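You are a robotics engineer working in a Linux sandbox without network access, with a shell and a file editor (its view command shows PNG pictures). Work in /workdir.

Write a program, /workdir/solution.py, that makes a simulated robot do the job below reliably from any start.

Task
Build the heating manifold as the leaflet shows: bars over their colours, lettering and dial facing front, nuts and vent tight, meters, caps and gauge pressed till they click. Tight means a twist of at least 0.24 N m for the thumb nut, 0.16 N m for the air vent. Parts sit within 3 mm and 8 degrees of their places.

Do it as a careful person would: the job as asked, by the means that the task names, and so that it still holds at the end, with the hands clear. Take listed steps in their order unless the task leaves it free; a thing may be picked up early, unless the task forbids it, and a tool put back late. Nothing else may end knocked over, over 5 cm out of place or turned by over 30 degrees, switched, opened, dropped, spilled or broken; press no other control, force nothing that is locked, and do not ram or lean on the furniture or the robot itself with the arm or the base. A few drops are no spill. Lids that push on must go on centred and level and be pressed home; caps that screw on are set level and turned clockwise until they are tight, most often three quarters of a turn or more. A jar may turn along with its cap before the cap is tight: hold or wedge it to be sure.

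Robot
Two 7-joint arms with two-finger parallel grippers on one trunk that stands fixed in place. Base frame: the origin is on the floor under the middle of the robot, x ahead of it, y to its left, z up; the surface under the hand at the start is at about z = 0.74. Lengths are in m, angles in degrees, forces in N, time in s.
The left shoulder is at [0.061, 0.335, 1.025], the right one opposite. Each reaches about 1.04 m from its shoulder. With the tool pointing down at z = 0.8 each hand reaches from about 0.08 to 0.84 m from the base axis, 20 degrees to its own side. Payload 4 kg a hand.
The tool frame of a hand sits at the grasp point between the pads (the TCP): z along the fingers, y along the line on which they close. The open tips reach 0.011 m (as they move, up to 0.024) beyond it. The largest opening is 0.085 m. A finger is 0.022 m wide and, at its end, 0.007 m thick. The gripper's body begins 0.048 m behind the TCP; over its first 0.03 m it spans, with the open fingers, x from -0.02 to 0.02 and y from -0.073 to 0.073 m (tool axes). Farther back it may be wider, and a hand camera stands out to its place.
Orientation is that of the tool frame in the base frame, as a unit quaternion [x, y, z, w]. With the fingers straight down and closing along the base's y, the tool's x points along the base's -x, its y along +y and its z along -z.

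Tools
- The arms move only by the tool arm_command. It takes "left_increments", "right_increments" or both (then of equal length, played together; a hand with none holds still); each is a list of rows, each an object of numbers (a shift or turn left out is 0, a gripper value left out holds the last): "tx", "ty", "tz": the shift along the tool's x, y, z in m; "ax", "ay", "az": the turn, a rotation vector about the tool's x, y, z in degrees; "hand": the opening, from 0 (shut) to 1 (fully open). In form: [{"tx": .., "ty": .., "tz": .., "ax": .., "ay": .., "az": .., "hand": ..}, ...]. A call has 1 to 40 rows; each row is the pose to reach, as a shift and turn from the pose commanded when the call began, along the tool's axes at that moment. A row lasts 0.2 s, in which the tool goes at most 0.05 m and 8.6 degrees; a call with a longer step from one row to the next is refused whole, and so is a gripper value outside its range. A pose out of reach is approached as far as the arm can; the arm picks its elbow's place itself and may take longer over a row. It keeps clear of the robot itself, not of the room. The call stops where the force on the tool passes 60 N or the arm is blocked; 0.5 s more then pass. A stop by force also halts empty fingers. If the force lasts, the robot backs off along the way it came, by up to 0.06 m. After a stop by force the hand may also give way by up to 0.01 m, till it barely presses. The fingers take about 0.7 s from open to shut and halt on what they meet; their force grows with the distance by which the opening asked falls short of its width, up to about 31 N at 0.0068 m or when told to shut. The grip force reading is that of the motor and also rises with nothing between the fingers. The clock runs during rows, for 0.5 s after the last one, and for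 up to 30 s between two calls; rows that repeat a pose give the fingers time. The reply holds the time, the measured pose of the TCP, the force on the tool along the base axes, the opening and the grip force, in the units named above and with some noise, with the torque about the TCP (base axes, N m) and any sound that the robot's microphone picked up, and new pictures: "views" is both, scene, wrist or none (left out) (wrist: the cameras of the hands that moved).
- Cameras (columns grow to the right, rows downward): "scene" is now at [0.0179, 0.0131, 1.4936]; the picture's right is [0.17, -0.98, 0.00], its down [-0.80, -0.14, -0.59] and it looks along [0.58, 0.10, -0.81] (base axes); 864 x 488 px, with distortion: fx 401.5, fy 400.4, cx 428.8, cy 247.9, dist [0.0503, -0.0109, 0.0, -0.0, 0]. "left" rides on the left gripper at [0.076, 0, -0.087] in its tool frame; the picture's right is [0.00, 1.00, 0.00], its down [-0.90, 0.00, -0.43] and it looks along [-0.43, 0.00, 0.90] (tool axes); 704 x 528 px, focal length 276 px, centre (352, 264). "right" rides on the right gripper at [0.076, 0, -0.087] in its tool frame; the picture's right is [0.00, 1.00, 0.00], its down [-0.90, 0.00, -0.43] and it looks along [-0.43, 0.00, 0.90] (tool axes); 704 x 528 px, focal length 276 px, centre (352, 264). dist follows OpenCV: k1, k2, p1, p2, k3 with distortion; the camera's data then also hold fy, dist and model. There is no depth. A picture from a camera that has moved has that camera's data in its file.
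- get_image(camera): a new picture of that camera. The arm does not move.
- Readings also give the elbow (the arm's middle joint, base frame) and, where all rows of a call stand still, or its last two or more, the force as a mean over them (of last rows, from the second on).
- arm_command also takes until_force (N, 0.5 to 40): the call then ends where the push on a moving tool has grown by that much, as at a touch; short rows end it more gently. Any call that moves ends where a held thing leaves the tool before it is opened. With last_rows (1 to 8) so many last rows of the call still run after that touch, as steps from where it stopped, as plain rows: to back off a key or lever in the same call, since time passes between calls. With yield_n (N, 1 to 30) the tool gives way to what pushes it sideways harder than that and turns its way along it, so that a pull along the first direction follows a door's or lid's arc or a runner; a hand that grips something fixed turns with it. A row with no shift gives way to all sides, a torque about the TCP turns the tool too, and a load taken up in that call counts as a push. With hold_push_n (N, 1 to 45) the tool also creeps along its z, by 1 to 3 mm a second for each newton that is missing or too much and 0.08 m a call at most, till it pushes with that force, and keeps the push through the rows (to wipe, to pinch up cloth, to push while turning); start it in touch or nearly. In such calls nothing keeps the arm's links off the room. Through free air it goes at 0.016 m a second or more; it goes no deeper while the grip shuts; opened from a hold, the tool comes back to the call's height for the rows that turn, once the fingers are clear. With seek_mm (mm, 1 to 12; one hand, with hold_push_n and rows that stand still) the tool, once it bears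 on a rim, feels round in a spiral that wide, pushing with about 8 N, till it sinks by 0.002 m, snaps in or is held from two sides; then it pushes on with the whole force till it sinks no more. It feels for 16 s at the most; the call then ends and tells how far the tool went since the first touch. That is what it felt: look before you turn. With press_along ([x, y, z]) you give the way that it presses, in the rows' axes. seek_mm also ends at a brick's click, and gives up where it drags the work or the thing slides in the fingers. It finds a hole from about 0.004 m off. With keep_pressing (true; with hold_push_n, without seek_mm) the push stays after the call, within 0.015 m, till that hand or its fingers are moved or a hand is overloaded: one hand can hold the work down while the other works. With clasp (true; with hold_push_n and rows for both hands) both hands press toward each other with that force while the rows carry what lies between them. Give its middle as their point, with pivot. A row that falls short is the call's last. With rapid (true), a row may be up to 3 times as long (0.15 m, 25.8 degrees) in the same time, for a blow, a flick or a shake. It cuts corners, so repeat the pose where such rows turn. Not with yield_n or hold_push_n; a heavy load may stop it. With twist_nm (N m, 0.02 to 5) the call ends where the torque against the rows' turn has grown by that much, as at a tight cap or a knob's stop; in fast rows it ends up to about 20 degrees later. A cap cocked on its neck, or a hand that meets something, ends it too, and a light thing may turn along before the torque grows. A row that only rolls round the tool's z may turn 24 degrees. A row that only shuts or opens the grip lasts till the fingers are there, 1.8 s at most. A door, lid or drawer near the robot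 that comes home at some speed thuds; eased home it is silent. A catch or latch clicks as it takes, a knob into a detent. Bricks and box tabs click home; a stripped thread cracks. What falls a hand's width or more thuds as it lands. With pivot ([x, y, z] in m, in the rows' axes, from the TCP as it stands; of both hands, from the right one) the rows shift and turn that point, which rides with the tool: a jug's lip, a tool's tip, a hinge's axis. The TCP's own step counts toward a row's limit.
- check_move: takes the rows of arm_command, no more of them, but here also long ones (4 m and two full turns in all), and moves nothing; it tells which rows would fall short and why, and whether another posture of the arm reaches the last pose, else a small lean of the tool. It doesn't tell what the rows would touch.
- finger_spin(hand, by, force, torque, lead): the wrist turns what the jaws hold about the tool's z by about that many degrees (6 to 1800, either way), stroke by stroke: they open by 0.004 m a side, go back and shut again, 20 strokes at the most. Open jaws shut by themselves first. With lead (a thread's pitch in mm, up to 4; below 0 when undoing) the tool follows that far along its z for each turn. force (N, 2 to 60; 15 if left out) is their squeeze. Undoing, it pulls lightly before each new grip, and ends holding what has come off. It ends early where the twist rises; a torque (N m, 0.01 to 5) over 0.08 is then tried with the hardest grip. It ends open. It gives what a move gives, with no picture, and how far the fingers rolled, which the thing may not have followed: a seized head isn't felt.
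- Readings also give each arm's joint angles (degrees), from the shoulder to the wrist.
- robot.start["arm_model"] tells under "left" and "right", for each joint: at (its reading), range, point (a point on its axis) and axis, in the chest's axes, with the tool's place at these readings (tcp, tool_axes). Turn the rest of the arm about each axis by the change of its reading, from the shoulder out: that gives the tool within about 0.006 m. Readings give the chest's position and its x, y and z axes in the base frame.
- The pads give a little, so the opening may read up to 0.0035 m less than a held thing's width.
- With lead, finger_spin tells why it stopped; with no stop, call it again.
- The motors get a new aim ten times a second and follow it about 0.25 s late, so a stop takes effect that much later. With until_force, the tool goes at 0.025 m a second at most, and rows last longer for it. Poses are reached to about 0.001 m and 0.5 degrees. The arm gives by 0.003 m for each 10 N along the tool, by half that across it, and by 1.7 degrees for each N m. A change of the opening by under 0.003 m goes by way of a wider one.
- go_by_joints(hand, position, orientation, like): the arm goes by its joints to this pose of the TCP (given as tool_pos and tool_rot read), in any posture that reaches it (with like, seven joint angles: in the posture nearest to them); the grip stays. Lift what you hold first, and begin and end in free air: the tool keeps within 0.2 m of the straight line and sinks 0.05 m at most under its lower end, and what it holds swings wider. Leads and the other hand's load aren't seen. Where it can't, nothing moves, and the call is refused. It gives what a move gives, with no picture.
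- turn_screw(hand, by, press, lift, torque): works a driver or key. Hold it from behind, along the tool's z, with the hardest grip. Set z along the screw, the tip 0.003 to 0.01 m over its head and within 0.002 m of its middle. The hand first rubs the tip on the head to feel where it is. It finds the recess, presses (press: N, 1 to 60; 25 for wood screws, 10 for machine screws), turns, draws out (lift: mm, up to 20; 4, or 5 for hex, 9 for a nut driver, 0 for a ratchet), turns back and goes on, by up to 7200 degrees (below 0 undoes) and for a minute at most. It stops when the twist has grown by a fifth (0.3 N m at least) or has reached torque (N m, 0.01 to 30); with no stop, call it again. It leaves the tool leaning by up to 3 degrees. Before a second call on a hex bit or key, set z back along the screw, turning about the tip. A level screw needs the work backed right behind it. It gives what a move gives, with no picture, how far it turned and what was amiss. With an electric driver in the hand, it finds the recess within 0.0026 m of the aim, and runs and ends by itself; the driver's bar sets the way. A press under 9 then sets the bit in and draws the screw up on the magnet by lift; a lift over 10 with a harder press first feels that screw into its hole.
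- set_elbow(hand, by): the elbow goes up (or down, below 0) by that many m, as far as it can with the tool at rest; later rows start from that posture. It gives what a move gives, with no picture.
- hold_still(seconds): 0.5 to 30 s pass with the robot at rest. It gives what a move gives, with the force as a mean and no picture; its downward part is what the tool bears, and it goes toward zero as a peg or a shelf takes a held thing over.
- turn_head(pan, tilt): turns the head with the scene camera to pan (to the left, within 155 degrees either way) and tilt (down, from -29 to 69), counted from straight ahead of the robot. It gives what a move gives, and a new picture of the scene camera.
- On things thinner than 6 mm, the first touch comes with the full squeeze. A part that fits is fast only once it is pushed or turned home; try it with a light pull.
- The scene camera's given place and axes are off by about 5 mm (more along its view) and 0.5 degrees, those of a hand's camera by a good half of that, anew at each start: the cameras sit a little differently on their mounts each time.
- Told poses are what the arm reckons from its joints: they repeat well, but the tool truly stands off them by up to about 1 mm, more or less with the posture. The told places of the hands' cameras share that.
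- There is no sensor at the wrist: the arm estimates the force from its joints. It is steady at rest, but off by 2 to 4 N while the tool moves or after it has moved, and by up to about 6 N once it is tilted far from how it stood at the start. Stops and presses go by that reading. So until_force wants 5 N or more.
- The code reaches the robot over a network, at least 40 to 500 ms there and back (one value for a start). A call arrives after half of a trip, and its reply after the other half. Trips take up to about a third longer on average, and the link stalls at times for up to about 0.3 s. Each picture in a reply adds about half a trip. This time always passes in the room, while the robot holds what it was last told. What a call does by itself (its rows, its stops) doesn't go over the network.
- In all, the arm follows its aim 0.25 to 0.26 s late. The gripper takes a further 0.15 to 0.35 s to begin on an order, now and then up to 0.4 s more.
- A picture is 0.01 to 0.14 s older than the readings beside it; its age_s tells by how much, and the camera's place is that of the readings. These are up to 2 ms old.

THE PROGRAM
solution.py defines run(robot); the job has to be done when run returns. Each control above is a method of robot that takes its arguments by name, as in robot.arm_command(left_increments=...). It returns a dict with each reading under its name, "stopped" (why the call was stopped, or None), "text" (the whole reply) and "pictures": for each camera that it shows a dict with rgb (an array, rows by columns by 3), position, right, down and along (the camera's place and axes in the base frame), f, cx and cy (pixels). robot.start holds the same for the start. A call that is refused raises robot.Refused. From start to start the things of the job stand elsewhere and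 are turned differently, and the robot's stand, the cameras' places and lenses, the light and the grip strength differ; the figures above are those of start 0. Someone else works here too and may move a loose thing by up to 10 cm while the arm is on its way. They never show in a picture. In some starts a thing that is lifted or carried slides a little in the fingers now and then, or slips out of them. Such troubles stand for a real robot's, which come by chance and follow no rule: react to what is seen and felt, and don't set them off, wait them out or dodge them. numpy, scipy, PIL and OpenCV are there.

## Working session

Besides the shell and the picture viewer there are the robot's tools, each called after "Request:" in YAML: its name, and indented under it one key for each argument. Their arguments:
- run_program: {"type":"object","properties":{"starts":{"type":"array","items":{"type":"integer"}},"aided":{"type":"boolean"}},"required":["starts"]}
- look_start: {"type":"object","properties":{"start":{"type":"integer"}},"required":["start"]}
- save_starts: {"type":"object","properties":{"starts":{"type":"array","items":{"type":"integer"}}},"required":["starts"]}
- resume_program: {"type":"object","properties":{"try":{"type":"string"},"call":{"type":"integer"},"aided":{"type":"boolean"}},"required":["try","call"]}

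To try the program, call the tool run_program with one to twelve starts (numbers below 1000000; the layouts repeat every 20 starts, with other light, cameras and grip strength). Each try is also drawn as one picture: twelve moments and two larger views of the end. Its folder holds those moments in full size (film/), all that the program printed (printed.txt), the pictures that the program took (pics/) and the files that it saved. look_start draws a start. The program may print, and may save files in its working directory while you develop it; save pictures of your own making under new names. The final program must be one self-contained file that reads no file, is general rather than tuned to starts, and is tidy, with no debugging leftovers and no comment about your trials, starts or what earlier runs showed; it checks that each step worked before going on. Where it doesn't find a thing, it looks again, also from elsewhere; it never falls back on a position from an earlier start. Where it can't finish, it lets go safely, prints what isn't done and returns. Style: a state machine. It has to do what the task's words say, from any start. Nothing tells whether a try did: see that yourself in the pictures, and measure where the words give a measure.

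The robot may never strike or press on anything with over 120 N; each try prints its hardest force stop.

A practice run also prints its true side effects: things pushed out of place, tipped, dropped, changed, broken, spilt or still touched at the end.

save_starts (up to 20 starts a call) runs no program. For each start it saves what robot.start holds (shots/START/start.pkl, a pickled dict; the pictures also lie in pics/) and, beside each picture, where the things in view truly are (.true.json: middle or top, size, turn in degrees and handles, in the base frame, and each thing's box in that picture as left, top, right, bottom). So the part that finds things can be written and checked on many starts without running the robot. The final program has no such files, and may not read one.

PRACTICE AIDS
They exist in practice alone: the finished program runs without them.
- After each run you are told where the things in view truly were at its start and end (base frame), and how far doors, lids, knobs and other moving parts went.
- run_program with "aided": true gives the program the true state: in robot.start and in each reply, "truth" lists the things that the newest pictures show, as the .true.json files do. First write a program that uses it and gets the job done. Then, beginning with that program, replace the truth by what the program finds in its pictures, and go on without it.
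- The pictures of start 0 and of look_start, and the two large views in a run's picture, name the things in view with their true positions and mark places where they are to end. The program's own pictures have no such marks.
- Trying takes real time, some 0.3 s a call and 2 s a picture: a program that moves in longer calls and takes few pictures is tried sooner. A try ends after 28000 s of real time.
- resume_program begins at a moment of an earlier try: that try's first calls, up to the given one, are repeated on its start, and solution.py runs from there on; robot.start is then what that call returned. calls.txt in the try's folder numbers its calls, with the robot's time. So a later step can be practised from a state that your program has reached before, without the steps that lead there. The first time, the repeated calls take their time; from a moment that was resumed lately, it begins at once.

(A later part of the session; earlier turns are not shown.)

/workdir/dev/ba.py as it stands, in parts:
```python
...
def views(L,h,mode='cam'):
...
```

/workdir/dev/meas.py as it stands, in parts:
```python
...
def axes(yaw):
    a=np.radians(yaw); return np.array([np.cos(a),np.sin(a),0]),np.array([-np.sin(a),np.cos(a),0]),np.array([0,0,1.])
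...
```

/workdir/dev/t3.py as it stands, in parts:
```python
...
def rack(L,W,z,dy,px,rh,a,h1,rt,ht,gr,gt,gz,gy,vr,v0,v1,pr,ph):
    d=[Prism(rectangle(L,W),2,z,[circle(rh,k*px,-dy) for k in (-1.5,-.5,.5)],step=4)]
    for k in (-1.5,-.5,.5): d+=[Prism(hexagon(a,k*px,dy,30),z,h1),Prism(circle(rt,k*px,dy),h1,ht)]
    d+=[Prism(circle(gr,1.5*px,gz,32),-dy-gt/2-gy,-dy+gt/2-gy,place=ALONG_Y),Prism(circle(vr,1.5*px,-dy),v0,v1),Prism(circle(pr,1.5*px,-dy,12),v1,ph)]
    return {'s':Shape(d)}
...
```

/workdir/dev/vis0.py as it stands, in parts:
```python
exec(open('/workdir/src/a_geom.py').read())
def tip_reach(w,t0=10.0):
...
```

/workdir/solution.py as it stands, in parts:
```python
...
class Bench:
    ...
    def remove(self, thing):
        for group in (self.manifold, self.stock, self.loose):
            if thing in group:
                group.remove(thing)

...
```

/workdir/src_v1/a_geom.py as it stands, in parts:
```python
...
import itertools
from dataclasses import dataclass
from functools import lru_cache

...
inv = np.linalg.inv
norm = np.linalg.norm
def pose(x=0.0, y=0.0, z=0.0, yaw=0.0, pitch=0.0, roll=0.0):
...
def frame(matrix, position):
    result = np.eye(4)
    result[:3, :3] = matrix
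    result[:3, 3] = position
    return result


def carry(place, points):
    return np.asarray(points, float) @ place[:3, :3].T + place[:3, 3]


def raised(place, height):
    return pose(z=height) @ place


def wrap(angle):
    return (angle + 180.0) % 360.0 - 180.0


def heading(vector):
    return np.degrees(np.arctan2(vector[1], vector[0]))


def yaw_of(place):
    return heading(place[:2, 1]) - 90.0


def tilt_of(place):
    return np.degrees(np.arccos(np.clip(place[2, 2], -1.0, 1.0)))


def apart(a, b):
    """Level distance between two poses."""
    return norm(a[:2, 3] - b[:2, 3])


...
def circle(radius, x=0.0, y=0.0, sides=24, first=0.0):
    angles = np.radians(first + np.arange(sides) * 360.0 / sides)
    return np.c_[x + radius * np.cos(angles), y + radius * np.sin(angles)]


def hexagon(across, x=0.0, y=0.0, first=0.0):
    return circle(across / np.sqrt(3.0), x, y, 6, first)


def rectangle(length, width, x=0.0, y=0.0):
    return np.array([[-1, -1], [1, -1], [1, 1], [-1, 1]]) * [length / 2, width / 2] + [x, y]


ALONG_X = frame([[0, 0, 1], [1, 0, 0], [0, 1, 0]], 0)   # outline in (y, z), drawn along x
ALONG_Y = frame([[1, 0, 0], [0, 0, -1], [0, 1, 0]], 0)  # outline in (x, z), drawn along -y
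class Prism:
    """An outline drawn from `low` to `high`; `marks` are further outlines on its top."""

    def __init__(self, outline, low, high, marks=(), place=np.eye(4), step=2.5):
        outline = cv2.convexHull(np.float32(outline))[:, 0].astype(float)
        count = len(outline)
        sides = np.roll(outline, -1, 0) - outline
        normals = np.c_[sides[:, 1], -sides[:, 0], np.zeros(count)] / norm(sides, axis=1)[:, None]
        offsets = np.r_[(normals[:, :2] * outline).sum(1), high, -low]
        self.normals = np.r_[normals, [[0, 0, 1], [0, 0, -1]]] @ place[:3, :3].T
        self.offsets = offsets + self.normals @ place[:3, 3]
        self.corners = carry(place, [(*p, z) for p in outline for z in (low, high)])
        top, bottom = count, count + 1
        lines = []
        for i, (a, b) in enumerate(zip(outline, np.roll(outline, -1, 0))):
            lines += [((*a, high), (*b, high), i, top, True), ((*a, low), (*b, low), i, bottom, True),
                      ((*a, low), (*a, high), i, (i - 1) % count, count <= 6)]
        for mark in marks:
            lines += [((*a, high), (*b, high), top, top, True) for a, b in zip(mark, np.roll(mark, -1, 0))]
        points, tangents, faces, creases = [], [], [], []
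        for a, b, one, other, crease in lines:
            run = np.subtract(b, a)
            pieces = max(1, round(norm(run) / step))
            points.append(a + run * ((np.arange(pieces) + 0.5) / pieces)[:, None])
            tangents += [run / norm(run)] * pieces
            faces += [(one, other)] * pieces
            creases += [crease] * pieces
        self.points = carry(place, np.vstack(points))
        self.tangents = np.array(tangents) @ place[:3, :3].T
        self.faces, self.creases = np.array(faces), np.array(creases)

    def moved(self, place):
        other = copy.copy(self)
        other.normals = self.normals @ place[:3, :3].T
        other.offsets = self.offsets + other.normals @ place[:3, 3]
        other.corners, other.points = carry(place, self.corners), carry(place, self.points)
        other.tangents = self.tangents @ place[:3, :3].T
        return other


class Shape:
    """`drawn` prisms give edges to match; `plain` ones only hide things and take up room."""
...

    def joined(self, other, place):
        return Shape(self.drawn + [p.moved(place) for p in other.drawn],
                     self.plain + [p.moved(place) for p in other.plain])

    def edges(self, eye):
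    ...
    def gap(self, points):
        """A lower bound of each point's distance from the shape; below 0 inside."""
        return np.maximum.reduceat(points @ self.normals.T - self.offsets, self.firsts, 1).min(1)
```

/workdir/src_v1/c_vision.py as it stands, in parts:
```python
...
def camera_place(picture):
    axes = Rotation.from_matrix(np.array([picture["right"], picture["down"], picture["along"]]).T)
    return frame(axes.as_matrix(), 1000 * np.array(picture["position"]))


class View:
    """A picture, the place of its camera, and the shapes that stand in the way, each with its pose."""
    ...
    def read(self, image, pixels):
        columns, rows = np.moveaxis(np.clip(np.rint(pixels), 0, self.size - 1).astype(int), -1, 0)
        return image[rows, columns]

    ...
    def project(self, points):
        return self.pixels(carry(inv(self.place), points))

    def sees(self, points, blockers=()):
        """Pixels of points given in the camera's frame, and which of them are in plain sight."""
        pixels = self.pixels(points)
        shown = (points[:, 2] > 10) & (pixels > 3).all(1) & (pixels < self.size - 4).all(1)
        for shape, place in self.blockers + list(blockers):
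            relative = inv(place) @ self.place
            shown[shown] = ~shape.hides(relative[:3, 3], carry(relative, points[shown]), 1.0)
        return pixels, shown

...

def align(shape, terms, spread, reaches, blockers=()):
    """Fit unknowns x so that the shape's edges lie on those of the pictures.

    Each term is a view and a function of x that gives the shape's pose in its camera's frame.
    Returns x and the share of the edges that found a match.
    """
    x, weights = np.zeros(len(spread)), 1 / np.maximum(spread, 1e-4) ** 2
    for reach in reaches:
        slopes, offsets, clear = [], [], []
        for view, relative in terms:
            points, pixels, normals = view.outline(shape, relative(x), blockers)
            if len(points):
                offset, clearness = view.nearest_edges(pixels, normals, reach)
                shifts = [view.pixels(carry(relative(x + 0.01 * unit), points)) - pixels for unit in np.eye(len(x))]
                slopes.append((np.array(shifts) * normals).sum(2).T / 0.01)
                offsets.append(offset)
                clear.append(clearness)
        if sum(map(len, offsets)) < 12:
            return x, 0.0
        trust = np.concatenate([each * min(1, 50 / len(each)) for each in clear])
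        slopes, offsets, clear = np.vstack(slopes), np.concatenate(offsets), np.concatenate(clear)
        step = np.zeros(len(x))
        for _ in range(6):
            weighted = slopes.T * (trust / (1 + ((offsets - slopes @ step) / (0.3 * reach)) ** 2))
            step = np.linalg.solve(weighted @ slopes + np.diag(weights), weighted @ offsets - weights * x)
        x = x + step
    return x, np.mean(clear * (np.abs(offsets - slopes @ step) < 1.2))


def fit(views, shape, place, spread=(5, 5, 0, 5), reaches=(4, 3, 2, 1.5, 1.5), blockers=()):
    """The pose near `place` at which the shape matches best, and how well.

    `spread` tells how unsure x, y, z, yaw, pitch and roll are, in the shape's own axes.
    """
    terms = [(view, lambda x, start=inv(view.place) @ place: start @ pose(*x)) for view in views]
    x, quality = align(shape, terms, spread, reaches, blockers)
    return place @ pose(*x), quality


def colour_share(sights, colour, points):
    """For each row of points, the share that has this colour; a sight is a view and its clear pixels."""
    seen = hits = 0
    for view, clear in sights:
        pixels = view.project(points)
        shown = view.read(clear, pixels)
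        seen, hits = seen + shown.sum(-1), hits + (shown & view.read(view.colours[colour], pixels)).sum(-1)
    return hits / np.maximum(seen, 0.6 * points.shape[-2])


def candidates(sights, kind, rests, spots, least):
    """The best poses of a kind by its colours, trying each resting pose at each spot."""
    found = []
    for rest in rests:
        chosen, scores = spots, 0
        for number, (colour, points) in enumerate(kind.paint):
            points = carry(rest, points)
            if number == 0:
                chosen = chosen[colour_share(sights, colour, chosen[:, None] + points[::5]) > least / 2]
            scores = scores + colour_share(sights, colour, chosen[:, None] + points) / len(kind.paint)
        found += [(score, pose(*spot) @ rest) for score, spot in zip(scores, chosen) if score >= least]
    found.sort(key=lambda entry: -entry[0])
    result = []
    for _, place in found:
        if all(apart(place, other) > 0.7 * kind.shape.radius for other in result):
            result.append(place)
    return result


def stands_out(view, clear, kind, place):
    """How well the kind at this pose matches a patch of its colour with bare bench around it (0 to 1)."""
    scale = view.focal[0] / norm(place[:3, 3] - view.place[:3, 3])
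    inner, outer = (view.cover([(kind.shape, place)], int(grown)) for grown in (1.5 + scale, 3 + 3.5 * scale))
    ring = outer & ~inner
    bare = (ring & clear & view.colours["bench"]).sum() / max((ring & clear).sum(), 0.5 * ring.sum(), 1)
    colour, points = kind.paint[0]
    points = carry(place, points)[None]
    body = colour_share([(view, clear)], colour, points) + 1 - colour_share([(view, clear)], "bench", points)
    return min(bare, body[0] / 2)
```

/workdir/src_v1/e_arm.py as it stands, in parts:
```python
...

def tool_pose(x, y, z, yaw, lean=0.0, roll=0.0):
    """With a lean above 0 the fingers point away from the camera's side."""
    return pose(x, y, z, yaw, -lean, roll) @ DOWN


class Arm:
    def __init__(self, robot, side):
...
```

```bash
cd /workdir && python3 - <<'EOF'
import re
s=open('src/a_geom.py').read()
s=s.replace('from dataclasses import dataclass\n','from dataclasses import dataclass, field\n')
s=s.replace('''    """An outline drawn from `low` to `high`; `marks` are further outlines on its top."""

    def __init__(self, outline, low, high, marks=(), place=np.eye(4), step=2.5):''','''    """An outline drawn from `low` to `high`, with further outlines `on` its top and `under` it."""

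    def __init__(self, outline, low, high, on=(), under=(), place=np.eye(4), step=2.5):''')
s=s.replace('''        for mark in marks:
            lines += [((*a, high), (*b, high), top, top, True) for a, b in zip(mark, np.roll(mark, -1, 0))]
''','''        for marks, z, face in ((on, high, top), (under, low, bottom)):
            lines += [((*a, z), (*b, z), face, face, True) for mark in marks for a, b in zip(mark, np.roll(mark, -1, 0))]
''')
s=s.replace('''    def joined(self, other, place):
        return Shape(self.drawn + [p.moved(place) for p in other.drawn],
                     self.plain + [p.moved(place) for p in other.plain])
''','''    def moved(self, place):
        return Shape([p.moved(place) for p in self.drawn], [p.moved(place) for p in self.plain])

    def __add__(self, other):
        return Shape(self.drawn + other.drawn, self.plain + other.plain)
''')
s=s.replace('''def wrap(angle):''','''def tool_pose(x, y, z, yaw, lean=0.0, roll=0.0):
    """Fingers down; at yaw 0 the hand camera is on the robot's side, and a lean points the fingers away from it."""
    return pose(x, y, z, yaw, -lean, roll) @ pose(pitch=180)


def wrap(angle):''')
s=s.replace('''def apart(a, b):''','''def alike(a, b, distance, angle):
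    step = inv(a) @ b
    return norm(step[:3, 3]) < distance and np.trace(step) > 2 + 2 * np.cos(np.radians(angle))


def apart(a, b):''')
open('src/a_geom.py','w').write(s)
EOF
cat > src/b_parts.py <<'EOF'
# ----------------------------------------------------------------------------
# The gripper and its grips
# ----------------------------------------------------------------------------

FULL_OPENING = 85
INSET = 4.0              # a part is pinched this far from the finger tips
ALL_ROUND, ACROSS = range(0, 360, 15), (0, 180)
LEANS = (0, 10, -10, 20, -20, 30, -30)


def gripper_tip(width):
    """How far the finger tips reach beyond the TCP at this opening."""
    return np.sqrt(57.15 ** 2 - (width / 2 - 5.4) ** 2) - 32.9


@lru_cache(maxsize=None)
def gripper_shape(width, whole=True):
    """The fingers and the palm; the whole of it includes the wrist and the camera."""
    tip, y = gripper_tip(width), width / 2
    prisms = [Prism(rectangle(40, 80), -100, -47, step=12)]
    if whole:
        prisms += [Prism(circle(42, sides=8), -360, -97, step=30), Prism(rectangle(36, 32, 82), -120, -81, step=12),
                   Prism(rectangle(70, 110, 45), -220, -128, step=30)]
    for side in (1, -1):
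        for half, outline in ((11, [(y, tip), (y + 7, tip), (y + 7, tip - 38), (y, tip - 38)]),
                              (8, [(y + 7, tip - 6), (y + 13, tip - 6), (y + 13, tip - 42), (y + 7, tip - 42)]),
                              (14, [(y, tip - 37), (y + 14, tip - 38), (y + 31, tip - 45), (69, tip - 100), (y, -70)]),
                              (19.5, [(y + 1, tip - 44), (y + 12, tip - 44), (22, -85), (6, -85)])):
            prisms.append(Prism(np.array(outline) * [side, 1], -half, half, place=ALONG_X, step=8))
    return Shape([], prisms)


@dataclass(eq=False)
class Grip:
    place: np.ndarray       # the tool in the part's frame
    width: float            # of the part between the fingers
    opening: int            # of the fingers on their way in and out
    cost: float

    def pinch(self):
        """The middle between the pads' ends, in the tool's frame."""
        return pose(z=gripper_tip(self.width) - INSET)


def grips(width, tip, yaws=ALL_ROUND, leans=LEANS, offsets=(0,), best_lean=0, slack=13):
    """Grips at offsets along a part's x, with the finger tips `tip` above its underside."""
    result = []
    for x, yaw, lean in itertools.product(offsets, yaws, leans):
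        slant = np.radians(abs(lean))
        pinch = tool_pose(x, 0, tip + 11 * np.sin(slant) + INSET * np.cos(slant), yaw, lean)
        result.append(Grip(pinch @ pose(z=INSET - gripper_tip(width)), width, round(width + slack),
                           0.06 * (abs(lean) - best_lean) ** 2 + abs(x)))
    return result


# ----------------------------------------------------------------------------
# The kit and its surroundings. A thing's origin is the middle of its underside.
# ----------------------------------------------------------------------------

BENCH_Z = 740.0
ROW_Y = 45.0             # the bars lie this far before and behind the bracket's middle
STUD_X = 125.0
PORT_X = (-78.0, -28.0, 22.0, 76.0)
CRADLE_Z = 42.0          # the bars' underside above the bench
STAND_Z = 28.0           # the same on their stand
RACK_Z = 5.0             # floor of the rack's holes
RACK_HOLES = [(x, y) for y in (32, -32) for x in (-90, -30, 30, 90)]


@dataclass(eq=False)
class Kind:
    """A sort of thing, in one of the ways in which it can rest."""
    name: str
    shape: Shape
    paint: list                     # colours, each with points that show it
    repeat: int = 0                 # it looks the same after this turn; 0 for a round thing
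    grips: list = ()
    part: "Kind" = None             # the same thing upright
    righting: "Way" = None          # how to turn it toward that

    def __post_init__(self):
        self.part = self.part or self


@dataclass(eq=False)
class Way:
    """Held by one of `grips` and let go at `release` from a spot, a part comes to rest there as `result`."""
    grips: list
    release: np.ndarray
    result: Kind


def dots(xs, ys, zs):
    return np.array(list(itertools.product(xs, ys, zs)), float)


def hoops(radius, *heights):
    return np.array([(x, y, z) for z in heights for x, y in circle(radius, sides=8)])


def bracket_kind():
    stripes = [rectangle(220.3, 40.3, 0, side * ROW_Y) for side in (1, -1)]
    prisms = [Prism(rectangle(298.5, 162.8), 2.5, 12, stripes, step=4)]
    for x in (STUD_X, -STUD_X):
        prisms += [Prism(circle(3.8, x, sides=12), 67.5, 97.7), Prism(hexagon(13.8, x, first=30), 12, 67.5)]
        for y in (ROW_Y, -ROW_Y):
            outlines = [rectangle(45.8, 28, y, 26)]
            post = np.array([(16.5, 12), (22.9, 12), (22.9, 60), (19.9, 60), (16.5, 50)])
            outlines += [post * [side, 1] + [y, 0] for side in (1, -1)]
            prisms += [Prism(outline, x - 8.9, x + 8.9, place=ALONG_X, step=4) for outline in outlines]
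    along = np.linspace(-106, 106, 8)
    around = np.r_[dots(along, (-88, 88), [6]), dots((-157, 157), (-75, 75), (0, 6))]
    paint = [("blue", dots(along, (29, 61), [12])), ("red", dots(along, (-29, -61), [12])),
             ("grey", np.r_[dots(along, (-20, 20), [12]), dots((-144, -115, 115, 144), (-76, -45, 45, 76), [12])]),
             ("bench", around)]
    return Kind("bracket", Shape(prisms), paint, 360)


def bar_kind(colour):
    prisms = [Prism(rectangle(272, 31.2), 0, 30.8, step=5)]
    for x, (outer, inner) in zip(PORT_X, [(12.9, 9.25)] * 3 + [(11.25, 6.8)]):
        prisms.append(Prism(circle(outer, x), 30.8, 43.3, [circle(inner, x)]))
    for side in (1, -1):
        prisms.append(Prism(circle(20, 0, 15.8, 16), *sorted((side * 136, side * 145.4)), place=ALONG_X, step=6))
    shape = Shape(prisms, [Prism(rectangle(312, 26), 3, 28, step=8), Prism(rectangle(116, 16, -28), -20, 0, step=8)])
    paint = [(colour, dots((-130, -115, -100, -53, -3, 49, 100, 115, 130), (-11, 11), (6, 26))),
             ("brass", dots((-148, -141, 141, 148), (-9, 9), [20]))]
    return Kind(colour + " bar", shape, paint, 360, grips(32, 8, ACROSS))


def leaflet_kind():
    """The leaflet, from the middle of its foot, with the boxes and the walls that it stands among."""
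    board = Prism([(0, 0), (150, 260), (150, 0)], -212, 212, place=ALONG_Y, step=12)
    room = [Prism(rectangle(200, 1400, 172), 0, 62, step=200), Prism(rectangle(100, 1400, 210), 0, 900, step=200),
            Prism(rectangle(1400, 100, -400, 675), 0, 900, step=200)]
    across = np.linspace(-205, 205, 20)
    beside = np.r_[dots([-7], across, [0]), dots((0, 10, 20, 30), (-222, 222), [0])]
    return Kind("leaflet", Shape([board], room), [("grey", dots([3], across, [5])), ("bench", beside)])


def rack_kind():
    shape = Shape([Prism(rectangle(240, 110), 0, 17, [circle(9.5, *hole) for hole in RACK_HOLES[4:7]], step=4)])
    top = dots((-113, -60, 0, 60, 113), (-48, -10, 10, 48), [17])
    around = np.r_[dots((-130, 130), (-40, 0, 40), [8]), dots((-100, -50, 0, 50), (-65, 70), [8])]
    return Kind("rack", shape, [("wood", top), ("bench", around)], 180)


def strap_kind():
    shape = Shape([Prism(rectangle(135, 20), 5.7, 15.7, [circle(4.8, sides=12)], [circle(4.8, sides=12)])],
                  [Prism(rectangle(5.5, 20, x), 0, 5.7) for x in (-64.75, 64.75)])
    paint = [("grey", dots((-66, -63, -45, -20, 20, 45, 63, 66), (-7, 7), (8, 14))),
             ("bench", np.r_[dots((-78, -74, 74, 78), (-4, 4), [10]), dots((-50, 50), (-22, 22), [10])])]
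    return Kind("strap", shape, paint, 180, grips(20, 3, ACROSS, offsets=(0, 25, -25, 45, -45)))


BRACKET, LEAFLET, RACK, STRAP = bracket_kind(), leaflet_kind(), rack_kind(), strap_kind()
RED_BAR, BLUE_BAR = bar_kind("red"), bar_kind("blue")
LEAFLET_STEPS = Shape([], [Prism(rectangle(10, 424, x - 5), 0, x * 260 / 150, step=200) for x in range(10, 151, 10)]
                      + LEAFLET.shape.plain[:1])
STAND = Kind("stand", Shape([], [Prism(rectangle(250, 70), 0, STAND_Z, step=8)]), [])
NUT = Kind("thumb nut", Shape([Prism(circle(15.5), 0, 17.7, [circle(4.26, sides=12)], [circle(4.26, sides=12)])]),
           [("grey", hoops(12, 3, 15))], 0, grips(31, 4))
INSERT = Kind("insert", Shape([Prism(circle(8.55, sides=16), 0, 12.7), Prism(hexagon(20), 12.7, 24, step=1.5)],
                              [Prism(circle(1.7, sides=6), 24, 30)]),
              [("brass", hoops(6.5, 4, 14, 22))], 60, grips(20, 14.5, range(30, 390, 60)))
CAP = Kind("cap", Shape([Prism(circle(16.8), 0, 36.5, under=[circle(13.1)])]),
           [("blue", hoops(13, 5, 20, 34))], 0, grips(33.6, 16))
COLLAR = Kind("collar", Shape([Prism(circle(16.8), 0, 24, [circle(13.1)], [circle(13.1)])]),
              [("red", hoops(15, 6, 14, 22))], 0, grips(33.6, 8))
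METER = Kind("meter", Shape([Prism(circle(8.55, sides=16), 0, 12), Prism(hexagon(22), 12, 22, step=1.5),
                             Prism(circle(8, sides=16), 22, 60)]),
             [("grey", hoops(5, 36, 46, 56))], 60, grips(16, 23.5))
VENT = Kind("air vent", Shape([Prism(circle(6.3, sides=12), 0, 12), Prism(circle(14), 21, 55),
                               Prism(circle(3.6, sides=12), 55, 63.5)], [Prism(circle(10, sides=12), 12, 21)]),
            [("brass", hoops(11, 25, 38, 51))], 0, grips(31, 31))
GAUGE = Kind("gauge", Shape([Prism(circle(6.3, sides=12), 0, 12), Prism(circle(21.5, 0, 48), -11, 11, place=ALONG_Y)],
                            [Prism(circle(9, sides=12), 12, 28)]),
             [("grey", dots((-13, 0, 13), (-7, 7), (36, 48, 60)))], 360, grips(22, 38, ACROSS))
SCATTERED = (STRAP, NUT, INSERT, CAP, COLLAR)
RACKED = [(kind, pose(*hole, RACK_Z, 30 * (kind is METER)))
          for kind, hole in zip((METER, METER, METER, GAUGE, VENT), RACK_HOLES[:4] + RACK_HOLES[7:])]


def fallen(kind, name, rest, repeat, plain_grips, righting):
    """The kind as it is when its upright frame lies at `rest`."""
    paint = [(colour, carry(rest, points)) for colour, points in kind.paint]
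    return Kind(f"{kind.name} {name}", kind.shape.moved(rest), paint, repeat, plain_grips, kind.part, righting)


def quarter_turn(width, tip):
    """Grips that lean toward -x, so that a part can be turned with that side up."""
    return grips(width, tip, [0], (45, 30, 20), best_lean=45) + grips(width, tip, [180], (-45, -60), best_lean=45)


def lying(kind, width, axis, waist, pitch=-90, yaw=0, repeat=360):
    """A part on its side, its top toward -x; `axis` is the height of the point `waist` above its foot."""
    rest = pose(z=axis, pitch=pitch) @ pose(z=-waist, yaw=yaw)
    tip = max(2.0, axis - 12)
    return fallen(kind, "on its side", rest, repeat, grips(width, tip, ACROSS),
                  Way(quarter_turn(width, tip), inv(rest), kind))


LYING_CAP = lying(CAP, 33.6, 16.8, 20)
FALLEN = [
    LYING_CAP, lying(COLLAR, 33.6, 16.8, 14), lying(NUT, 31, 15.5, 13), lying(INSERT, 21.5, 10, 18),
    lying(METER, 16, 9.7, 38, -94), lying(VENT, 31, 15, 38),
    fallen(CAP, "upside down", pose(z=37, pitch=180), 0, grips(33.6, 12),
           Way(quarter_turn(33.6, 8), pose(20, 0, 16.8, pitch=90) @ pose(), LYING_CAP)),
    fallen(STRAP, "on its side", pose(0, -10.7, 10, roll=-90), 360, grips(10, 6, ACROSS, offsets=(0, 30, -30)),
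           Way(grips(10, 12, ACROSS, [0], (0, 30, -30), slack=7), pose(0, 10, 0, roll=56) @ pose(0, 10.7), STRAP)),
]


EOF
```

```text
(no output)
```

```bash
cd /workdir && python3 - <<'EOF'
s=open('src/b_parts.py').read()
a=s.index('def lying(')
s=s[:a]+'''def lying(kind, width, axis, waist, pitch=-90):
    """A part on its side, its top toward -x; `axis` is the height of the point `waist` above its foot."""
    rest = pose(z=axis, pitch=pitch) @ pose(z=-waist)
    tip, length = max(2.0, axis - 12), kind.shape.corners[:, 2].max()
    plain_grips = grips(width, tip, ACROSS) + grips(length, tip, (90, 270), offsets=[waist - length / 2], best_lean=-10)
    return fallen(kind, "on its side", rest, 360, plain_grips, Way(quarter_turn(width, tip), inv(rest), kind))


LYING_CAP = lying(CAP, 33.6, 16.8, 20)
FALLEN = [
    LYING_CAP, lying(COLLAR, 33.6, 16.8, 14), lying(NUT, 31, 15.5, 13), lying(INSERT, 21.5, 10, 18),
    lying(METER, 16, 9.7, 38, -94), lying(VENT, 31, 15, 38),
    fallen(CAP, "upside down", pose(z=37, pitch=180), 0, grips(33.6, 12),
           Way(quarter_turn(33.6, 8), pose(-17, 0, 16.8, pitch=90), LYING_CAP)),
    fallen(STRAP, "on its side", pose(0, -10.7, 10, roll=-90), 360, grips(10, 6, ACROSS, offsets=(0, 30, -30)),
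           Way(grips(10, 12, ACROSS, [0], (0, 30, -30), slack=7), pose(0, 10, 0, roll=54) @ pose(0, 10.7), STRAP)),
]


'''
open('src/b_parts.py','w').write(s)

s=open('src/c_vision.py').read()
s=s.replace('''    def sees(self, points, blockers=()):''','''    def scale(self, place):
        """Pixels to the mm at this pose."""
        return self.focal[0] / norm(place[:3, 3] - self.place[:3, 3])

    def sees(self, points, blockers=()):''')
s=s.replace('''def align(shape, terms, spread, reaches, blockers=()):
    """Fit unknowns x so that the shape's edges lie on those of the pictures.
''','''def align(shape, terms, spread, farthest, blockers=()):
    """Fit unknowns x so that the shape's edges lie on those of the pictures, up to `farthest` pixels off.
''')
s=s.replace('''    for reach in reaches:
        slopes, offsets, clear''','''    for reach in [*farthest * 0.75 ** np.arange(np.log(1.7 / farthest) / np.log(0.75)), 1.5, 1.5]:
        slopes, offsets, clear''')
a=s.index('def fit('); b=s.index('def colour_share(')
s=s[:a]+'''def fit(views, shape, place, spread, reach, blockers=()):
    """The pose within about `reach` of `place` at which the shape matches best, and how well.

    `spread` tells how unsure x, y, z, yaw, pitch and roll are, in the shape's own axes.
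    """
    terms = [(view, lambda x, start=inv(view.place) @ place: start @ pose(*x)) for view in views]
    x, quality = align(shape, terms, spread, max(4.0, reach * views[0].scale(place)), blockers)
    return place @ pose(*x), quality


def best_fit(views, shape, places, *arguments):
    return max((fit(views, shape, place, *arguments) for place in places), key=lambda result: result[1])


'''+s[b:]
a=s.index('def candidates('); b=s.index('def stands_out(')
s=s[:a]+'''def candidates(sights, kind, rests, spots, least):
    """The best poses of a kind by its colours, trying each resting pose at each spot."""
    rows = []
    for number, rest in enumerate(rests):
        paint = [(colour, carry(rest, points)) for colour, points in kind.paint]
        chosen = spots[colour_share(sights, paint[0][0], spots[:, None] + paint[0][1][::5]) > least / 2]
        scores = np.mean([colour_share(sights, colour, chosen[:, None] + points) for colour, points in paint], 0)
        rows.append(np.c_[scores, np.full(len(scores), number), chosen + rest[:3, 3]][scores >= least])
    rows, places = np.vstack(rows), []
    while len(rows) and len(places) < 12:
        best = rows[np.argmax(rows[:, 0])]
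        distances = norm(rows[:, 2:] - best[2:], axis=1)
        as_good = rows[(distances < 14) & (rows[:, 0] > best[0] - 0.02)]
        number = as_good[np.argmin(norm(as_good[:, 2:] - as_good[:, 2:].mean(0), axis=1)), 1]
        places.append(frame(rests[int(number)][:3, :3], as_good[as_good[:, 1] == number, 2:].mean(0)))
        rows = rows[distances > 0.7 * kind.shape.radius]
    return places


'''+s[b:]
s=s.replace('''    scale = view.focal[0] / norm(place[:3, 3] - view.place[:3, 3])
''','''    scale = view.scale(place)
''')
open('src/c_vision.py','w').write(s)
EOF
cat > src/d_bench.py <<'EOF'
# ----------------------------------------------------------------------------
# What stands on the bench
# ----------------------------------------------------------------------------

CELL = 5                 # of the height map


@dataclass(eq=False)
class Thing:
    kind: Kind
    place: np.ndarray
    holder: "Thing" = None          # the bracket, rack or stand with which it goes

    def root(self):
        return self.holder or self

    def overlaps(self, other):
        inside = self.kind.shape.gap(carry(inv(self.place) @ other.place, other.kind.shape.skin)).min() < -1
        return inside or apart(self.place, other.place) < 15


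def turns(kind, step, z=0.0):
    return [pose(z=z, yaw=yaw) for yaw in np.arange(0, kind.repeat or 1, step)]


def cells(points):
    """Column and row of each point in the height map."""
    return np.int32(np.clip(np.rint(points[:, :2] / CELL) + [0, 200], 0, [239, 399]))


class Bench:
    def __init__(self, leaflet, bracket):
        self.leaflet, self.bracket, self.rack = leaflet, Thing(BRACKET, bracket), Thing(RACK, pose(-1000))
        bars = [Thing(kind, pose(-1000, z=STAND_Z), Thing(STAND, pose(-1000))) for kind in (RED_BAR, BLUE_BAR)]
        self.things = [self.bracket, self.rack, *bars, *(bar.holder for bar in bars),
                       *(Thing(kind, self.rack.place @ slot, self.rack) for kind, slot in RACKED)]
        self.missing = [self.rack, *bars]   # large things that have to be found, with all that goes with them
        self.astray = set()                 # parts that may have fallen over

    def shapes(self, *without):
        unplaced = [thing.root() for thing in self.missing]
        return [(thing.kind.shape, thing.place) for thing in self.things
                if thing not in without and thing.root() not in unplaced]

    def loose(self):
        return [thing for thing in self.things if thing.kind.grips and not thing.holder]

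    def shift(self, thing, place):
        """Note a thing's new pose; all that goes with it follows. Returns the change."""
        change = place @ inv(thing.place)
        for other in self.things:
            if other.root() is thing.root():
                other.place = change @ other.place
        return change

    # -- room

    def floor(self, step):
        """Spots of the bench that the leaflet, the boxes and the walls leave free."""
        spots = dots(range(-660, 76, step), range(-620, 612, step), [0])
        return carry(self.leaflet, spots[(spots[:, 0] < -8) | (abs(spots[:, 1]) > 218)])

    def relief(self, *without):
        """A map of how high things reach."""
        heights = np.full((400, 240), BENCH_Z, np.float32)
        solids = [carry(place, prism.corners) for shape, place in self.shapes(*without) + [(LEAFLET_STEPS, self.leaflet)]
                  for prism in shape.prisms]
        for corners in sorted(solids, key=lambda corners: corners[:, 2].max()):
            cv2.fillConvexPoly(heights, cv2.convexHull(cells(corners)), float(corners[:, 2].max()))
        return heights

    def free_spots(self, thing):
        """A few places with room around them, as near to both arms as may be."""
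        room = CELL * cv2.distanceTransform(np.uint8(self.relief(thing) <= BENCH_Z), cv2.DIST_L2, 5)
        spots = dots(range(350, 700, 10), range(-350, 351, 10), [BENCH_Z])
        room = room[tuple(cells(spots).T[::-1])] - norm(thing.kind.shape.corners[:, :2], axis=1).max()
        cost = norm(abs(spots[:, :2]) + [-60, 335], axis=1) + 5 * np.maximum(70 - room, 0)
        chosen = []
        for spot in spots[room > 20][np.argsort(cost[room > 20])]:
            if len(chosen) < 3 and all(norm(spot - other) > 110 for other in chosen):
                chosen.append(spot)
        return chosen

    def gaps(self, shape, place, *without):
        """How far the hand's shape at this pose stays from each thing near it."""
        gaps = [LEAFLET.shape.gap(carry(inv(self.leaflet) @ place, shape.skin)).min()]
        extent = norm(shape.corners @ place[:2, :3].T, axis=1).max()
        for other, where in self.shapes(*without):
            if apart(place, where) < other.radius + extent:
                relative = inv(where) @ place
                gaps.append(min(other.gap(carry(relative, shape.skin)).min(),
                                shape.gap(carry(inv(relative), other.skin)).min()))
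        return np.array(gaps)

    # -- finding things

    def clear(self, view, *without):
        """The pixels that no known thing but these covers."""
        return view.clear(self.shapes(*without) + [(Shape(LEAFLET.shape.drawn), self.leaflet)])

    def find_missing(self, views):
        for thing in list(self.missing):
            shape = thing.kind.shape
            for other in self.things:
                if other.holder is thing:
                    shape += other.kind.shape.moved(inv(thing.place) @ other.place)
            height = thing.place[2, 3] - thing.root().place[2, 3]
            sights = [(view, self.clear(view, *self.loose())) for view in views]
            for place in candidates(sights, thing.kind, turns(thing.kind, 5, height), self.floor(7), 0.6)[:2]:
                nearest = min(views, key=lambda view: apart(view.place, place))
                place, quality = best_fit([nearest], shape, [place, place @ pose(yaw=180)], (6, 6, 0, 3), 12,
                                          self.shapes(*self.loose()))
                if quality > 0.55:
                    self.shift(thing, place)
                    self.missing.remove(thing)
                    break

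    def match(self, view, thing, spread, reach):
        """Where a picture shows a held-up part near its known pose, or None if it doesn't."""
        kind = thing.kind
        starts = [thing.place @ pose(yaw=yaw) for yaw in ((0, 20, -20) if kind.repeat == 60 else (0,))]
        place, quality = best_fit([view], kind.shape, starts, (*spread, 6 * bool(kind.repeat)), reach, self.shapes(thing))
        colour, points = kind.paint[0]
        return place if quality * colour_share([(view, view.clear())], colour, carry(place, points)) > 0.3 else None

    def check_rack(self, view, kinds):
        """Look whether parts of these kinds stand in their holes."""
        for kind, slot in RACKED:
            thing = Thing(kind, self.rack.place @ slot, self.rack)
            vacant = all(apart(thing.place, other.place) > 15 for other in self.things)
            if kind in kinds and vacant and self.match(view, thing, (2, 2, 0), 4) is not None:
                self.things.append(thing)

    def notice(self, view):
        """Bring the loose parts up to date with a picture; returns those that it shows."""
        loose = self.loose()
        known, clear = self.shapes(*loose), self.clear(view, *loose)
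        spots = self.floor(3)
        spots = spots[norm(spots - view.place[:3, 3], axis=1) < 520]
        busy = cv2.dilate(np.uint8(clear & ~view.colours["bench"]), np.ones((5, 5)))
        spots = spots[view.read(busy, view.project(spots + [0, 0, 12])) > 0]
        guesses = [(thing.kind, thing.place) for thing in loose]
        for kind in {*SCATTERED, *self.astray, *(kind for kind in FALLEN if kind.part in self.astray)}:
            rests = turns(kind, 4 if kind.part is STRAP else 12 if kind.repeat > 60 else 60)
            guesses += [(kind, place) for place in candidates([(view, clear)], kind, rests, spots, 0.55)]
        found = []
        for kind, place in guesses:
            whole = view.sees(carry(inv(view.place) @ place, kind.shape.corners))[1].mean() > 0.9
            if whole and stands_out(view, clear, kind, place) > 0.5:
                yaws = (0, 20, 40) if kind.repeat == 60 else (0, 180) if kind.repeat == 360 else (0,)
                place, quality = best_fit([view], kind.shape, [place @ pose(yaw=yaw) for yaw in yaws],
                                          (3, 3, 0, 10 * bool(kind.repeat)), 4, known)
                distinct = stands_out(view, clear, kind, place)
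                if quality > 0.5 and distinct > 0.7 and quality + distinct > 1.4:
                    found.append((quality + distinct, Thing(kind, place)))
        fresh = []
        for _, thing in sorted(found, key=lambda entry: -entry[0]):
            if not any(thing.overlaps(other) for other in fresh):
                fresh.append(thing)
        for old in loose:
            gone = colour_share([(view, clear)], "bench", carry(old.place, old.kind.paint[0][1])) > 0.7
            if gone or any(old.overlaps(new) for new in fresh):
                self.things.remove(old)
        self.things += fresh
        return fresh


EOF
cat > src/e_arm.py <<'EOF'
# ----------------------------------------------------------------------------
# The arms
# ----------------------------------------------------------------------------

MOUNT = pose(76.3, 0, -86.5, pitch=-25.5) @ pose(yaw=90)   # the hand camera in the tool frame, as told
FARTHEST, NEAREST = 722.0, 270.0                           # of the wrist from the shoulder


class Setback(Exception):
    """A step did not go as planned."""


def course(stops, speed):
    """Rows of x, y, z, yaw, lean and roll from the first stop through the others, easing in and out of each leg."""
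    rows = [stops[0]]
    for stop in stops[1:]:
        here = rows[-1]
        count = max(norm((stop - here)[:3]) / speed, norm((stop - here)[3:]) / 7.0)
        if count > 0.02:
            paces = np.ones(int(np.ceil(count + 0.8)))
            paces[[0, -1]] = 0.6
            rows += [here + share * (stop - here) for share in np.cumsum(paces) / paces.sum()]
    return np.array(rows)


def thinned(poses):
    """The way from the first pose on, with further poses wherever a step is too long for one row."""
    result = []
    for last, tool in zip(poses, poses[1:]):
        turn, shift = Rotation.from_matrix(last[:3, :3].T @ tool[:3, :3]).as_rotvec(), (tool - last)[:3, 3]
        count = int(max(np.degrees(norm(turn)) / 8.0, norm(shift) / 47.0)) + 1
        result += [frame(last[:3, :3] @ Rotation.from_rotvec(turn * share).as_matrix(), last[:3, 3] + shift * share)
                   for share in np.arange(1, count + 1) / count]
    return result or poses


def expect_free(reply):
    if reply["stopped"]:
        raise Setback(reply["stopped"])


class Arm:
    def __init__(self, robot, side):
        self.robot, self.side = robot, side
        self.sign = 1 if side == "left" else -1
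        model = robot.start["arm_model"][side]
        chest = frame(np.array(robot.start["chest axes"]).T, 1000 * np.array(robot.start["chest position"]))
        self.shoulder, elbow, wrist, tcp = carry(chest, 1000 * np.array([*model["point"][1::2], model["tcp"]]))
        self.upper, self.fore, self.hand = norm(elbow - self.shoulder), norm(wrist - elbow), norm(tcp - wrist)
        self.mount, self.bench_tint = MOUNT, None
        self.datum = np.zeros(3)    # the told position less the one that agrees with BENCH_Z
        self.calibrated = self.parked = self.clicked = False
        self.read(robot.start)

    def read(self, reply):
        self.reply = reply
        rotation = Rotation.from_quat(reply[self.side + "_tool_rot"])
        self.tool = frame(rotation.as_matrix(), 1000 * np.array(reply[self.side + "_tool_pos"]) - self.datum)
        self.width = 1000 * reply[self.side + "_gripper_width"]
        self.joints = reply[self.side + "_joint angles"]
        self.clicked |= "snap" in str(reply.get("heard"))
        return reply

    def call(self, control, **arguments):
        self.parked = False
        try:
            return self.read(getattr(self.robot, control)(**arguments))
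        except self.robot.Refused as refusal:
            raise Setback(f"{control} was refused: {refusal}")

    def view(self):
        """The hand camera's picture of the last reply."""
        picture = self.reply["pictures"][self.side]
        tool = frame((camera_place(picture) @ inv(MOUNT))[:3, :3], self.tool[:3, 3])
        view = View(picture, tool @ self.mount, [(gripper_shape(round(self.width), False), tool)], self.bench_tint)
        self.bench_tint = view.bench_tint
        return view

    # -- reach

    def wrist(self, tool):
        return tool[:3, 3] - self.hand * tool[:3, 2] - self.shoulder

    def winding(self, tool):
        """The hand's yaw from the arm's plane, 0 to 360; the last joint's stop lies at 0."""
        return (yaw_of(tool) - heading(self.wrist(tool))) % 360

    def posture(self, tool):
        """The joint angles that reach a pose with the elbow on top."""
        wrist, upper, fore = self.wrist(tool), self.upper, self.fore
        reach = np.clip(norm(wrist), NEAREST / 2, FARTHEST)
        bend = np.degrees(np.arccos((reach ** 2 - upper ** 2 - fore ** 2) / (2 * upper * fore)))
        lift = np.degrees(np.arccos(wrist[2] / norm(wrist))
                          - np.arccos((reach ** 2 + upper ** 2 - fore ** 2) / (2 * reach * upper)))
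        hand = pose(yaw=heading(wrist), pitch=lift + bend).T @ tool
        twist, nod, spin = heading(hand[:2, 2]), tilt_of(hand), heading([hand[2, 0], -hand[2, 1]])
        return np.array([-self.sign * heading(wrist), lift, 0, bend, self.sign * twist, nod, self.sign * spin])

    def within_reach(self, tool, about=None):
        """The pose tilted about a point (the TCP) just enough to be reached, and that tilt."""
        about = tool[:3, 3] if about is None else about
        outward = pose(*about, heading(about - self.shoulder))
        tilted, tilt = tool, 0.0
        while norm(self.wrist(tilted)) > FARTHEST and tilt < 50:
            tilt += 0.25
            tilted = outward @ pose(pitch=-tilt) @ inv(outward) @ tool
        return tilted, tilt

    def coordinates(self, tool=None):
        """x, y, z, yaw, lean and roll of a pose or of the hand, with the yaw counted so as not to cross the stop."""
        winding = 180 - self.sign * self.joints[6] if tool is None else self.winding(tool)
        tool = self.tool if tool is None else tool
        yaw, pitch, roll = Rotation.from_matrix((tool @ pose(pitch=180))[:3, :3]).as_euler("ZYX", degrees=True)
        near = heading(self.wrist(tool)) + winding
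        return np.array([*tool[:3, 3], near + wrap(yaw - near), -pitch, roll])

    # -- motion

    def follow(self, poses, opening=None, **options):
        """Go through the poses, one row each."""
        while poses:
            rows = []
            for tool in poses[:40]:
                step = inv(self.tool) @ tool
                turn = Rotation.from_matrix(step[:3, :3]).as_rotvec(degrees=True)
                if norm(turn) > 160:
                    break
                rows.append(dict(zip(("tx", "ty", "tz", "ax", "ay", "az"), map(float, [*step[:3, 3] / 1000, *turn]))))
                if opening is not None:
                    rows[-1]["hand"] = float(min(opening / FULL_OPENING, 1))
            poses = poses[len(rows):]
            extras = {key: value for key, value in options.items() if key != "views" or not poses}
            if self.call("arm_command", **{self.side + "_increments": rows}, **extras)["stopped"]:
                break
        return self.reply

    def travel(self, target, clearance, cruise, depth, **options):
        """Go to the target, or above it, keeping the TCP over the height that `clearance` asks of each pose.

        The hand turns and crosses nearly upright, no lower than `cruise` and no deeper in than x = `depth`.
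        """
        def needed(stop):
            return clearance(self.within_reach(tool_pose(*stop[:2], max(stop[2], BENCH_Z + 150), *stop[3:]))[0])

        here, there = self.coordinates(), self.coordinates(target)
        there[2] = max(there[2], needed(there))
        corners = [np.r_[min(depth, stop[0]), stop[1:4], np.clip(stop[4:], -15, 15)] for stop in (here, there)]
        if norm((there - here)[:2]) < 50 and abs(there[3] - here[3]) < 20:
            corners, cruise = [], 0.0
        way = course([here, *corners, there], 38)
        between = [0.0, *map(needed, (way[1:] + way[:-1]) / 2), 0.0]
        lows = np.max([list(map(needed, way)), between[1:], between[:-1]], 0)
        lows[1:-1] = np.maximum(lows[1:-1], cruise)
        crest = np.minimum(np.maximum.accumulate(lows), np.maximum.accumulate(lows[::-1])[::-1])
        rows = np.arange(len(way))
        way[:, 2] = np.maximum(way[:, 2], (crest - 24 * abs(rows[:, None] - rows)).max(1))
        stops = [*course([here, way[0]], 38)[1:], *way[1:], *course([way[-1], there], 38)[1:]]
        poses = thinned([self.tool] + [self.within_reach(tool_pose(*stop))[0] for stop in stops])
        expect_free(self.follow(poses, **options))
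        if not alike(self.tool, poses[-1], 5, 3):
            raise Setback(f"the {self.side} arm fell short of its goal")

    def line(self, target, speed, about=None, **options):
        """Straight to the target, tilted about a point if it is out of reach."""
        here, there = self.coordinates(), self.coordinates(self.within_reach(target, about)[0])
        there[3] = here[3] + wrap(there[3] - here[3])
        poses = [tool_pose(*stop) for stop in course([here, there], speed)]
        return self.follow(poses[1:] or poses, **options)

    def grip(self, opening, **options):
        return self.follow([self.tool], opening, **options)

    def raise_elbow(self):
        """Bring the elbow back above the line from shoulder to wrist, away from walls."""
        self.call("go_by_joints", hand=self.side, position=((self.tool[:3, 3] + self.datum) / 1000).tolist(),
                  orientation=Rotation.from_matrix(self.tool[:3, :3]).as_quat().tolist(),
                  like=self.posture(self.tool).tolist())


EOF
cat > src/f_plan.py <<'EOF'
# ----------------------------------------------------------------------------
# The leaflet's steps, and choosing an arm and a grip for each move
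# ----------------------------------------------------------------------------

@dataclass(eq=False)
class Job:
    name: str
    kind: Kind
    base: "Job"             # whose part carries this one; None for the bracket
    seat: np.ndarray        # in the frame of that part
    entry: float            # it may first touch this far above its seat
    clicks: bool = False
    twist: float = 0.0      # N m to which it is screwed tight, with a margin
    thread: float = 0.0     # it rests this far above its seat before it is screwed down
    thing: Thing = None     # the part, once it is set on
    fast: bool = False      # it has clicked, is tight or needs neither
    felt: bool = False      # the fingers have found it there since
    done: bool = False


def leaflet_jobs():
    red = Job("red bar", RED_BAR, None, pose(0, -ROW_Y, CRADLE_Z), 22)
    blue = Job("blue bar", BLUE_BAR, None, pose(0, ROW_Y, CRADLE_Z), 22)
    studs, ports = list(enumerate((-STUD_X, STUD_X), 1)), list(enumerate(PORT_X[:3], 1))
    return [red, blue,
            *(Job(f"strap {n}", STRAP, None, pose(x, 0, 66, 90), 27) for n, x in studs),
            *(Job(f"thumb nut {n}", NUT, None, pose(x, 0, 81.7), 17, twist=0.34, thread=7.3) for n, x in studs),
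            *(Job(f"insert {n}", INSERT, blue, pose(x, 0, 31, 30), 13) for n, x in ports),
            *(Job(f"cap {n}", CAP, blue, pose(x, 0, 30), 32, clicks=True) for n, x in ports),
            Job("air vent", VENT, blue, pose(PORT_X[3], 0, 32), 13, twist=0.24, thread=4.5),
            *(Job(f"meter {n}", METER, red, pose(x, 0, 32, 30), 13, clicks=True) for n, x in ports),
            *(Job(f"collar {n}", COLLAR, red, pose(x, 0, 30), 62) for n, x in ports),
            Job("gauge", GAUGE, red, pose(PORT_X[3], 0, 32), 13, clicks=True)]


@dataclass(eq=False)
class Plan:
    arm: Arm
    thing: Thing
    grip: Grip
    goal: np.ndarray        # the thing's pose as it is let go
    result: Thing = None    # what then stands on the bench or in stock; None on the manifold


def same_poses(kind, place):
    """The poses at which a kind is as it is at this one."""
    return [place @ pose(yaw=yaw) for yaw in range(0, 360, kind.repeat or 15)]


def squeezed(held, grip):
    """The pose in the tool's frame that a part takes as the fingers centre and square it."""
    pinch = (grip.place @ grip.pinch())[:3, 3]
    turn = Rotation.align_vectors([[0, 1, 0]], [held[:3, :3] @ grip.place[:3, 1]])[0].as_matrix() @ held[:3, :3]
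    return frame(turn, carry(held, pinch) * [1, 0, 1] - turn @ pinch)


def reach_in(kind, grip):
    """How far the hand has to back out of a grip to be clear of the part."""
    points = carry(inv(grip.place), kind.shape.skin)
    return gripper_tip(grip.width) - points[abs(points[:, 0]) < 20, 2].min() + 5


def posture_cost(arm, tool, rise, most_tilt):
    """How awkward a pose is for an arm that must also reach `rise` higher; infinite if it cannot."""
    wrist = arm.wrist(tool)
    across = max(0.0, -arm.sign * tool[1, 3], -arm.sign * (wrist + arm.shoulder)[1])
    if across > 270 or not NEAREST < norm(wrist) < FARTHEST + 40 or not 35 <= arm.winding(tool) <= 325:
        return np.inf
    twist, nod, spin = arm.posture(tool)[4:]
    tilt = arm.within_reach(raised(tool, rise))[1] / most_tilt
    if tilt > 1 or abs(twist) > 100 or not 20 <= nod <= 112 or abs(spin) > 145:
        return np.inf
    return 20 * tilt + 80 * tilt ** 2 + (spin / 60) ** 2 + (twist / 40) ** 2 + (across / 100) ** 2


class Planner:
    """Weighs the ways to take one thing and to set it down. Tool poses that have failed count against a way."""

    def __init__(self, bench, arms, thing, failed):
        self.bench, self.arms, self.thing, self.failed = bench, arms, thing, failed
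        self.known = {}

    def crowding(self, grip, tool):
        hand = gripper_shape(grip.opening)
        if carry(tool, hand.corners)[:, 2].min() < BENCH_Z + 1:
            return np.inf
        gaps = self.bench.gaps(hand, tool, self.thing)
        return np.inf if gaps.min() < 1 else 0.5 * (np.maximum(9 - gaps, 0) ** 2).sum()

    def cost(self, arm, grip, place, rise, most_tilt):
        tool = place @ grip.place
        key = (arm, grip.opening, rise, np.int32(np.rint(tool * 50)).tobytes())
        if key not in self.known:
            cost = posture_cost(arm, tool, rise, most_tilt)
            if cost < np.inf:
                cost += self.crowding(grip, tool) + 60 * sum(
                    other is arm and alike(tool, where, 25, 25) for other, where in self.failed)
            self.known[key] = cost
        return self.known[key]

    def best(self, grips, goals, rise):
        """The best plan among the grips and the goals, each a pose and what results there; or None."""
        least, best = np.inf, None
        for grip, arm in itertools.product(sorted(grips, key=lambda grip: grip.cost), self.arms):
            if grip.cost >= least:
                break
            first = grip.cost + self.cost(arm, grip, self.thing.place, 15, 8)
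            for goal, result in goals:
                if first < least and (total := first + self.cost(arm, grip, goal, rise, 3.5)) < least:
                    least, best = total, Plan(arm, self.thing, grip, goal, result)
        return best

    def to_seat(self, seat, rise):
        kind = self.thing.kind
        return self.best(kind.grips, [(goal, None) for goal in same_poses(kind, seat)], rise)

    def to_bench(self, way):
        """A move to a free spot from which the next one can be made."""
        results = [Thing(way.result, pose(*spot, yaw)) for spot in self.bench.free_spots(self.thing)
                   for yaw in range(0, 360, 30)]
        if way.result.righting:
            results = [result for result in results if any(
                self.cost(arm, grip, result.place, 15, 8) < 40 for grip in way.result.righting.grips for arm in self.arms)]
        return self.best(way.grips, [(result.place @ way.release, result) for result in results], 15)

    def next_move(self, seat, rise):
        """Straight to the seat if that can be done, else turned upright or brought to a better spot."""
        kind = self.thing.kind
        plan = self.to_bench(kind.righting) if kind.righting else self.to_seat(seat, rise)
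        if not plan and kind not in (RED_BAR, BLUE_BAR):
            plan = self.to_bench(Way(kind.grips, pose(), kind))
        return plan

    def in_place(self, upright):
        """A grip on the thing where it sits."""
        choice = [grip for grip in self.thing.kind.grips if not upright or grip.place[2, 2] < -0.999]
        return self.best(choice, [(self.thing.place, None)], 0)


EOF
```

```text
(no output)
```

```bash
cd /workdir && grep -l set_elbow runs/*/calls.txt | head; grep -h -i "set_el\|elbow" runs/00[1-7]*/printed.txt | head -12 | cut -c1-250; grep -h "fit carry" runs/01[12]*/log.txt | sed 's/.*q//' | sort | awk '{a[NR]=$1} END{print a[1],a[2],a[3],a[5],a[10],a[int(NR/2)],a[NR]}'; grep -A3 "seat cap 1" runs/011_start0/log.txt | cut -c1-220; grep -A2 "fasten cap" runs/011_start0/log.txt | cut -c1-260
```

```text
left_elbow: [0.3099, 0.275, 1.359]
right_elbow: [0.15, -0.419, 1.4261]
left_elbow: [0.337, 0.2509, 1.3319]
right_elbow: [0.15, -0.419, 1.4261]
0.54 0.61 0.63 0.65 0.67 0.72 0.92
[141] seat cap 1
   #142 t717 arm_co l n3 {} -> [656.6, 136.5, 886.1] w33.3 F[2.1, -2.9, 0.7] j3,7 -14,18   
   #143 t719 arm_co l n8 {'until_force': 8} -> [657.1, 137.1, 851.1] w33.3 F[1.5, -1.7, 1.2] j3,7 -14,17   
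[143] fasten cap 1
[143] fasten cap 1
   #144 t730 arm_co l n5 {'hold_push_n': 25, 'seek_mm': 4, 'press_along': [-0.01, 0.0, 1.0]} -> [657.3, 136.5, 849.8] w33.3 F[2.2, -1.9, -0.8] j3,7 -14,18 @ 5 (left hand): it sank and bears again, or is held from two sides {'the left tool went since the first 
[144] release cap 1
--
[156] fasten cap 2
   #157 t768 arm_co r n5 {'hold_push_n': 25, 'seek_mm': 4, 'press_along': [-0.17, -0.0, 0.99]} -> [657.4, 84.8, 852.1] w33.6 F[-1.0, 0.5, -0.2] j3,7 2,34 @ 5 (right hand): it sank and bears again, or is held from two sides {'the right tool went since the first
[157] release cap 2
--
[168] fasten cap 3
   #169 t800 arm_co r n5 {'hold_push_n': 25, 'seek_mm': 4, 'press_along': [-0.18, -0.01, 0.98]} -> [660.5, 35.3, 840.0] w33.6 F[-0.1, -0.1, 0.0] j3,7 0,35 @ 5 (right hand): it sank and bears again, or is held from two sides {'the right tool went since the firs
[169] release cap 3
```

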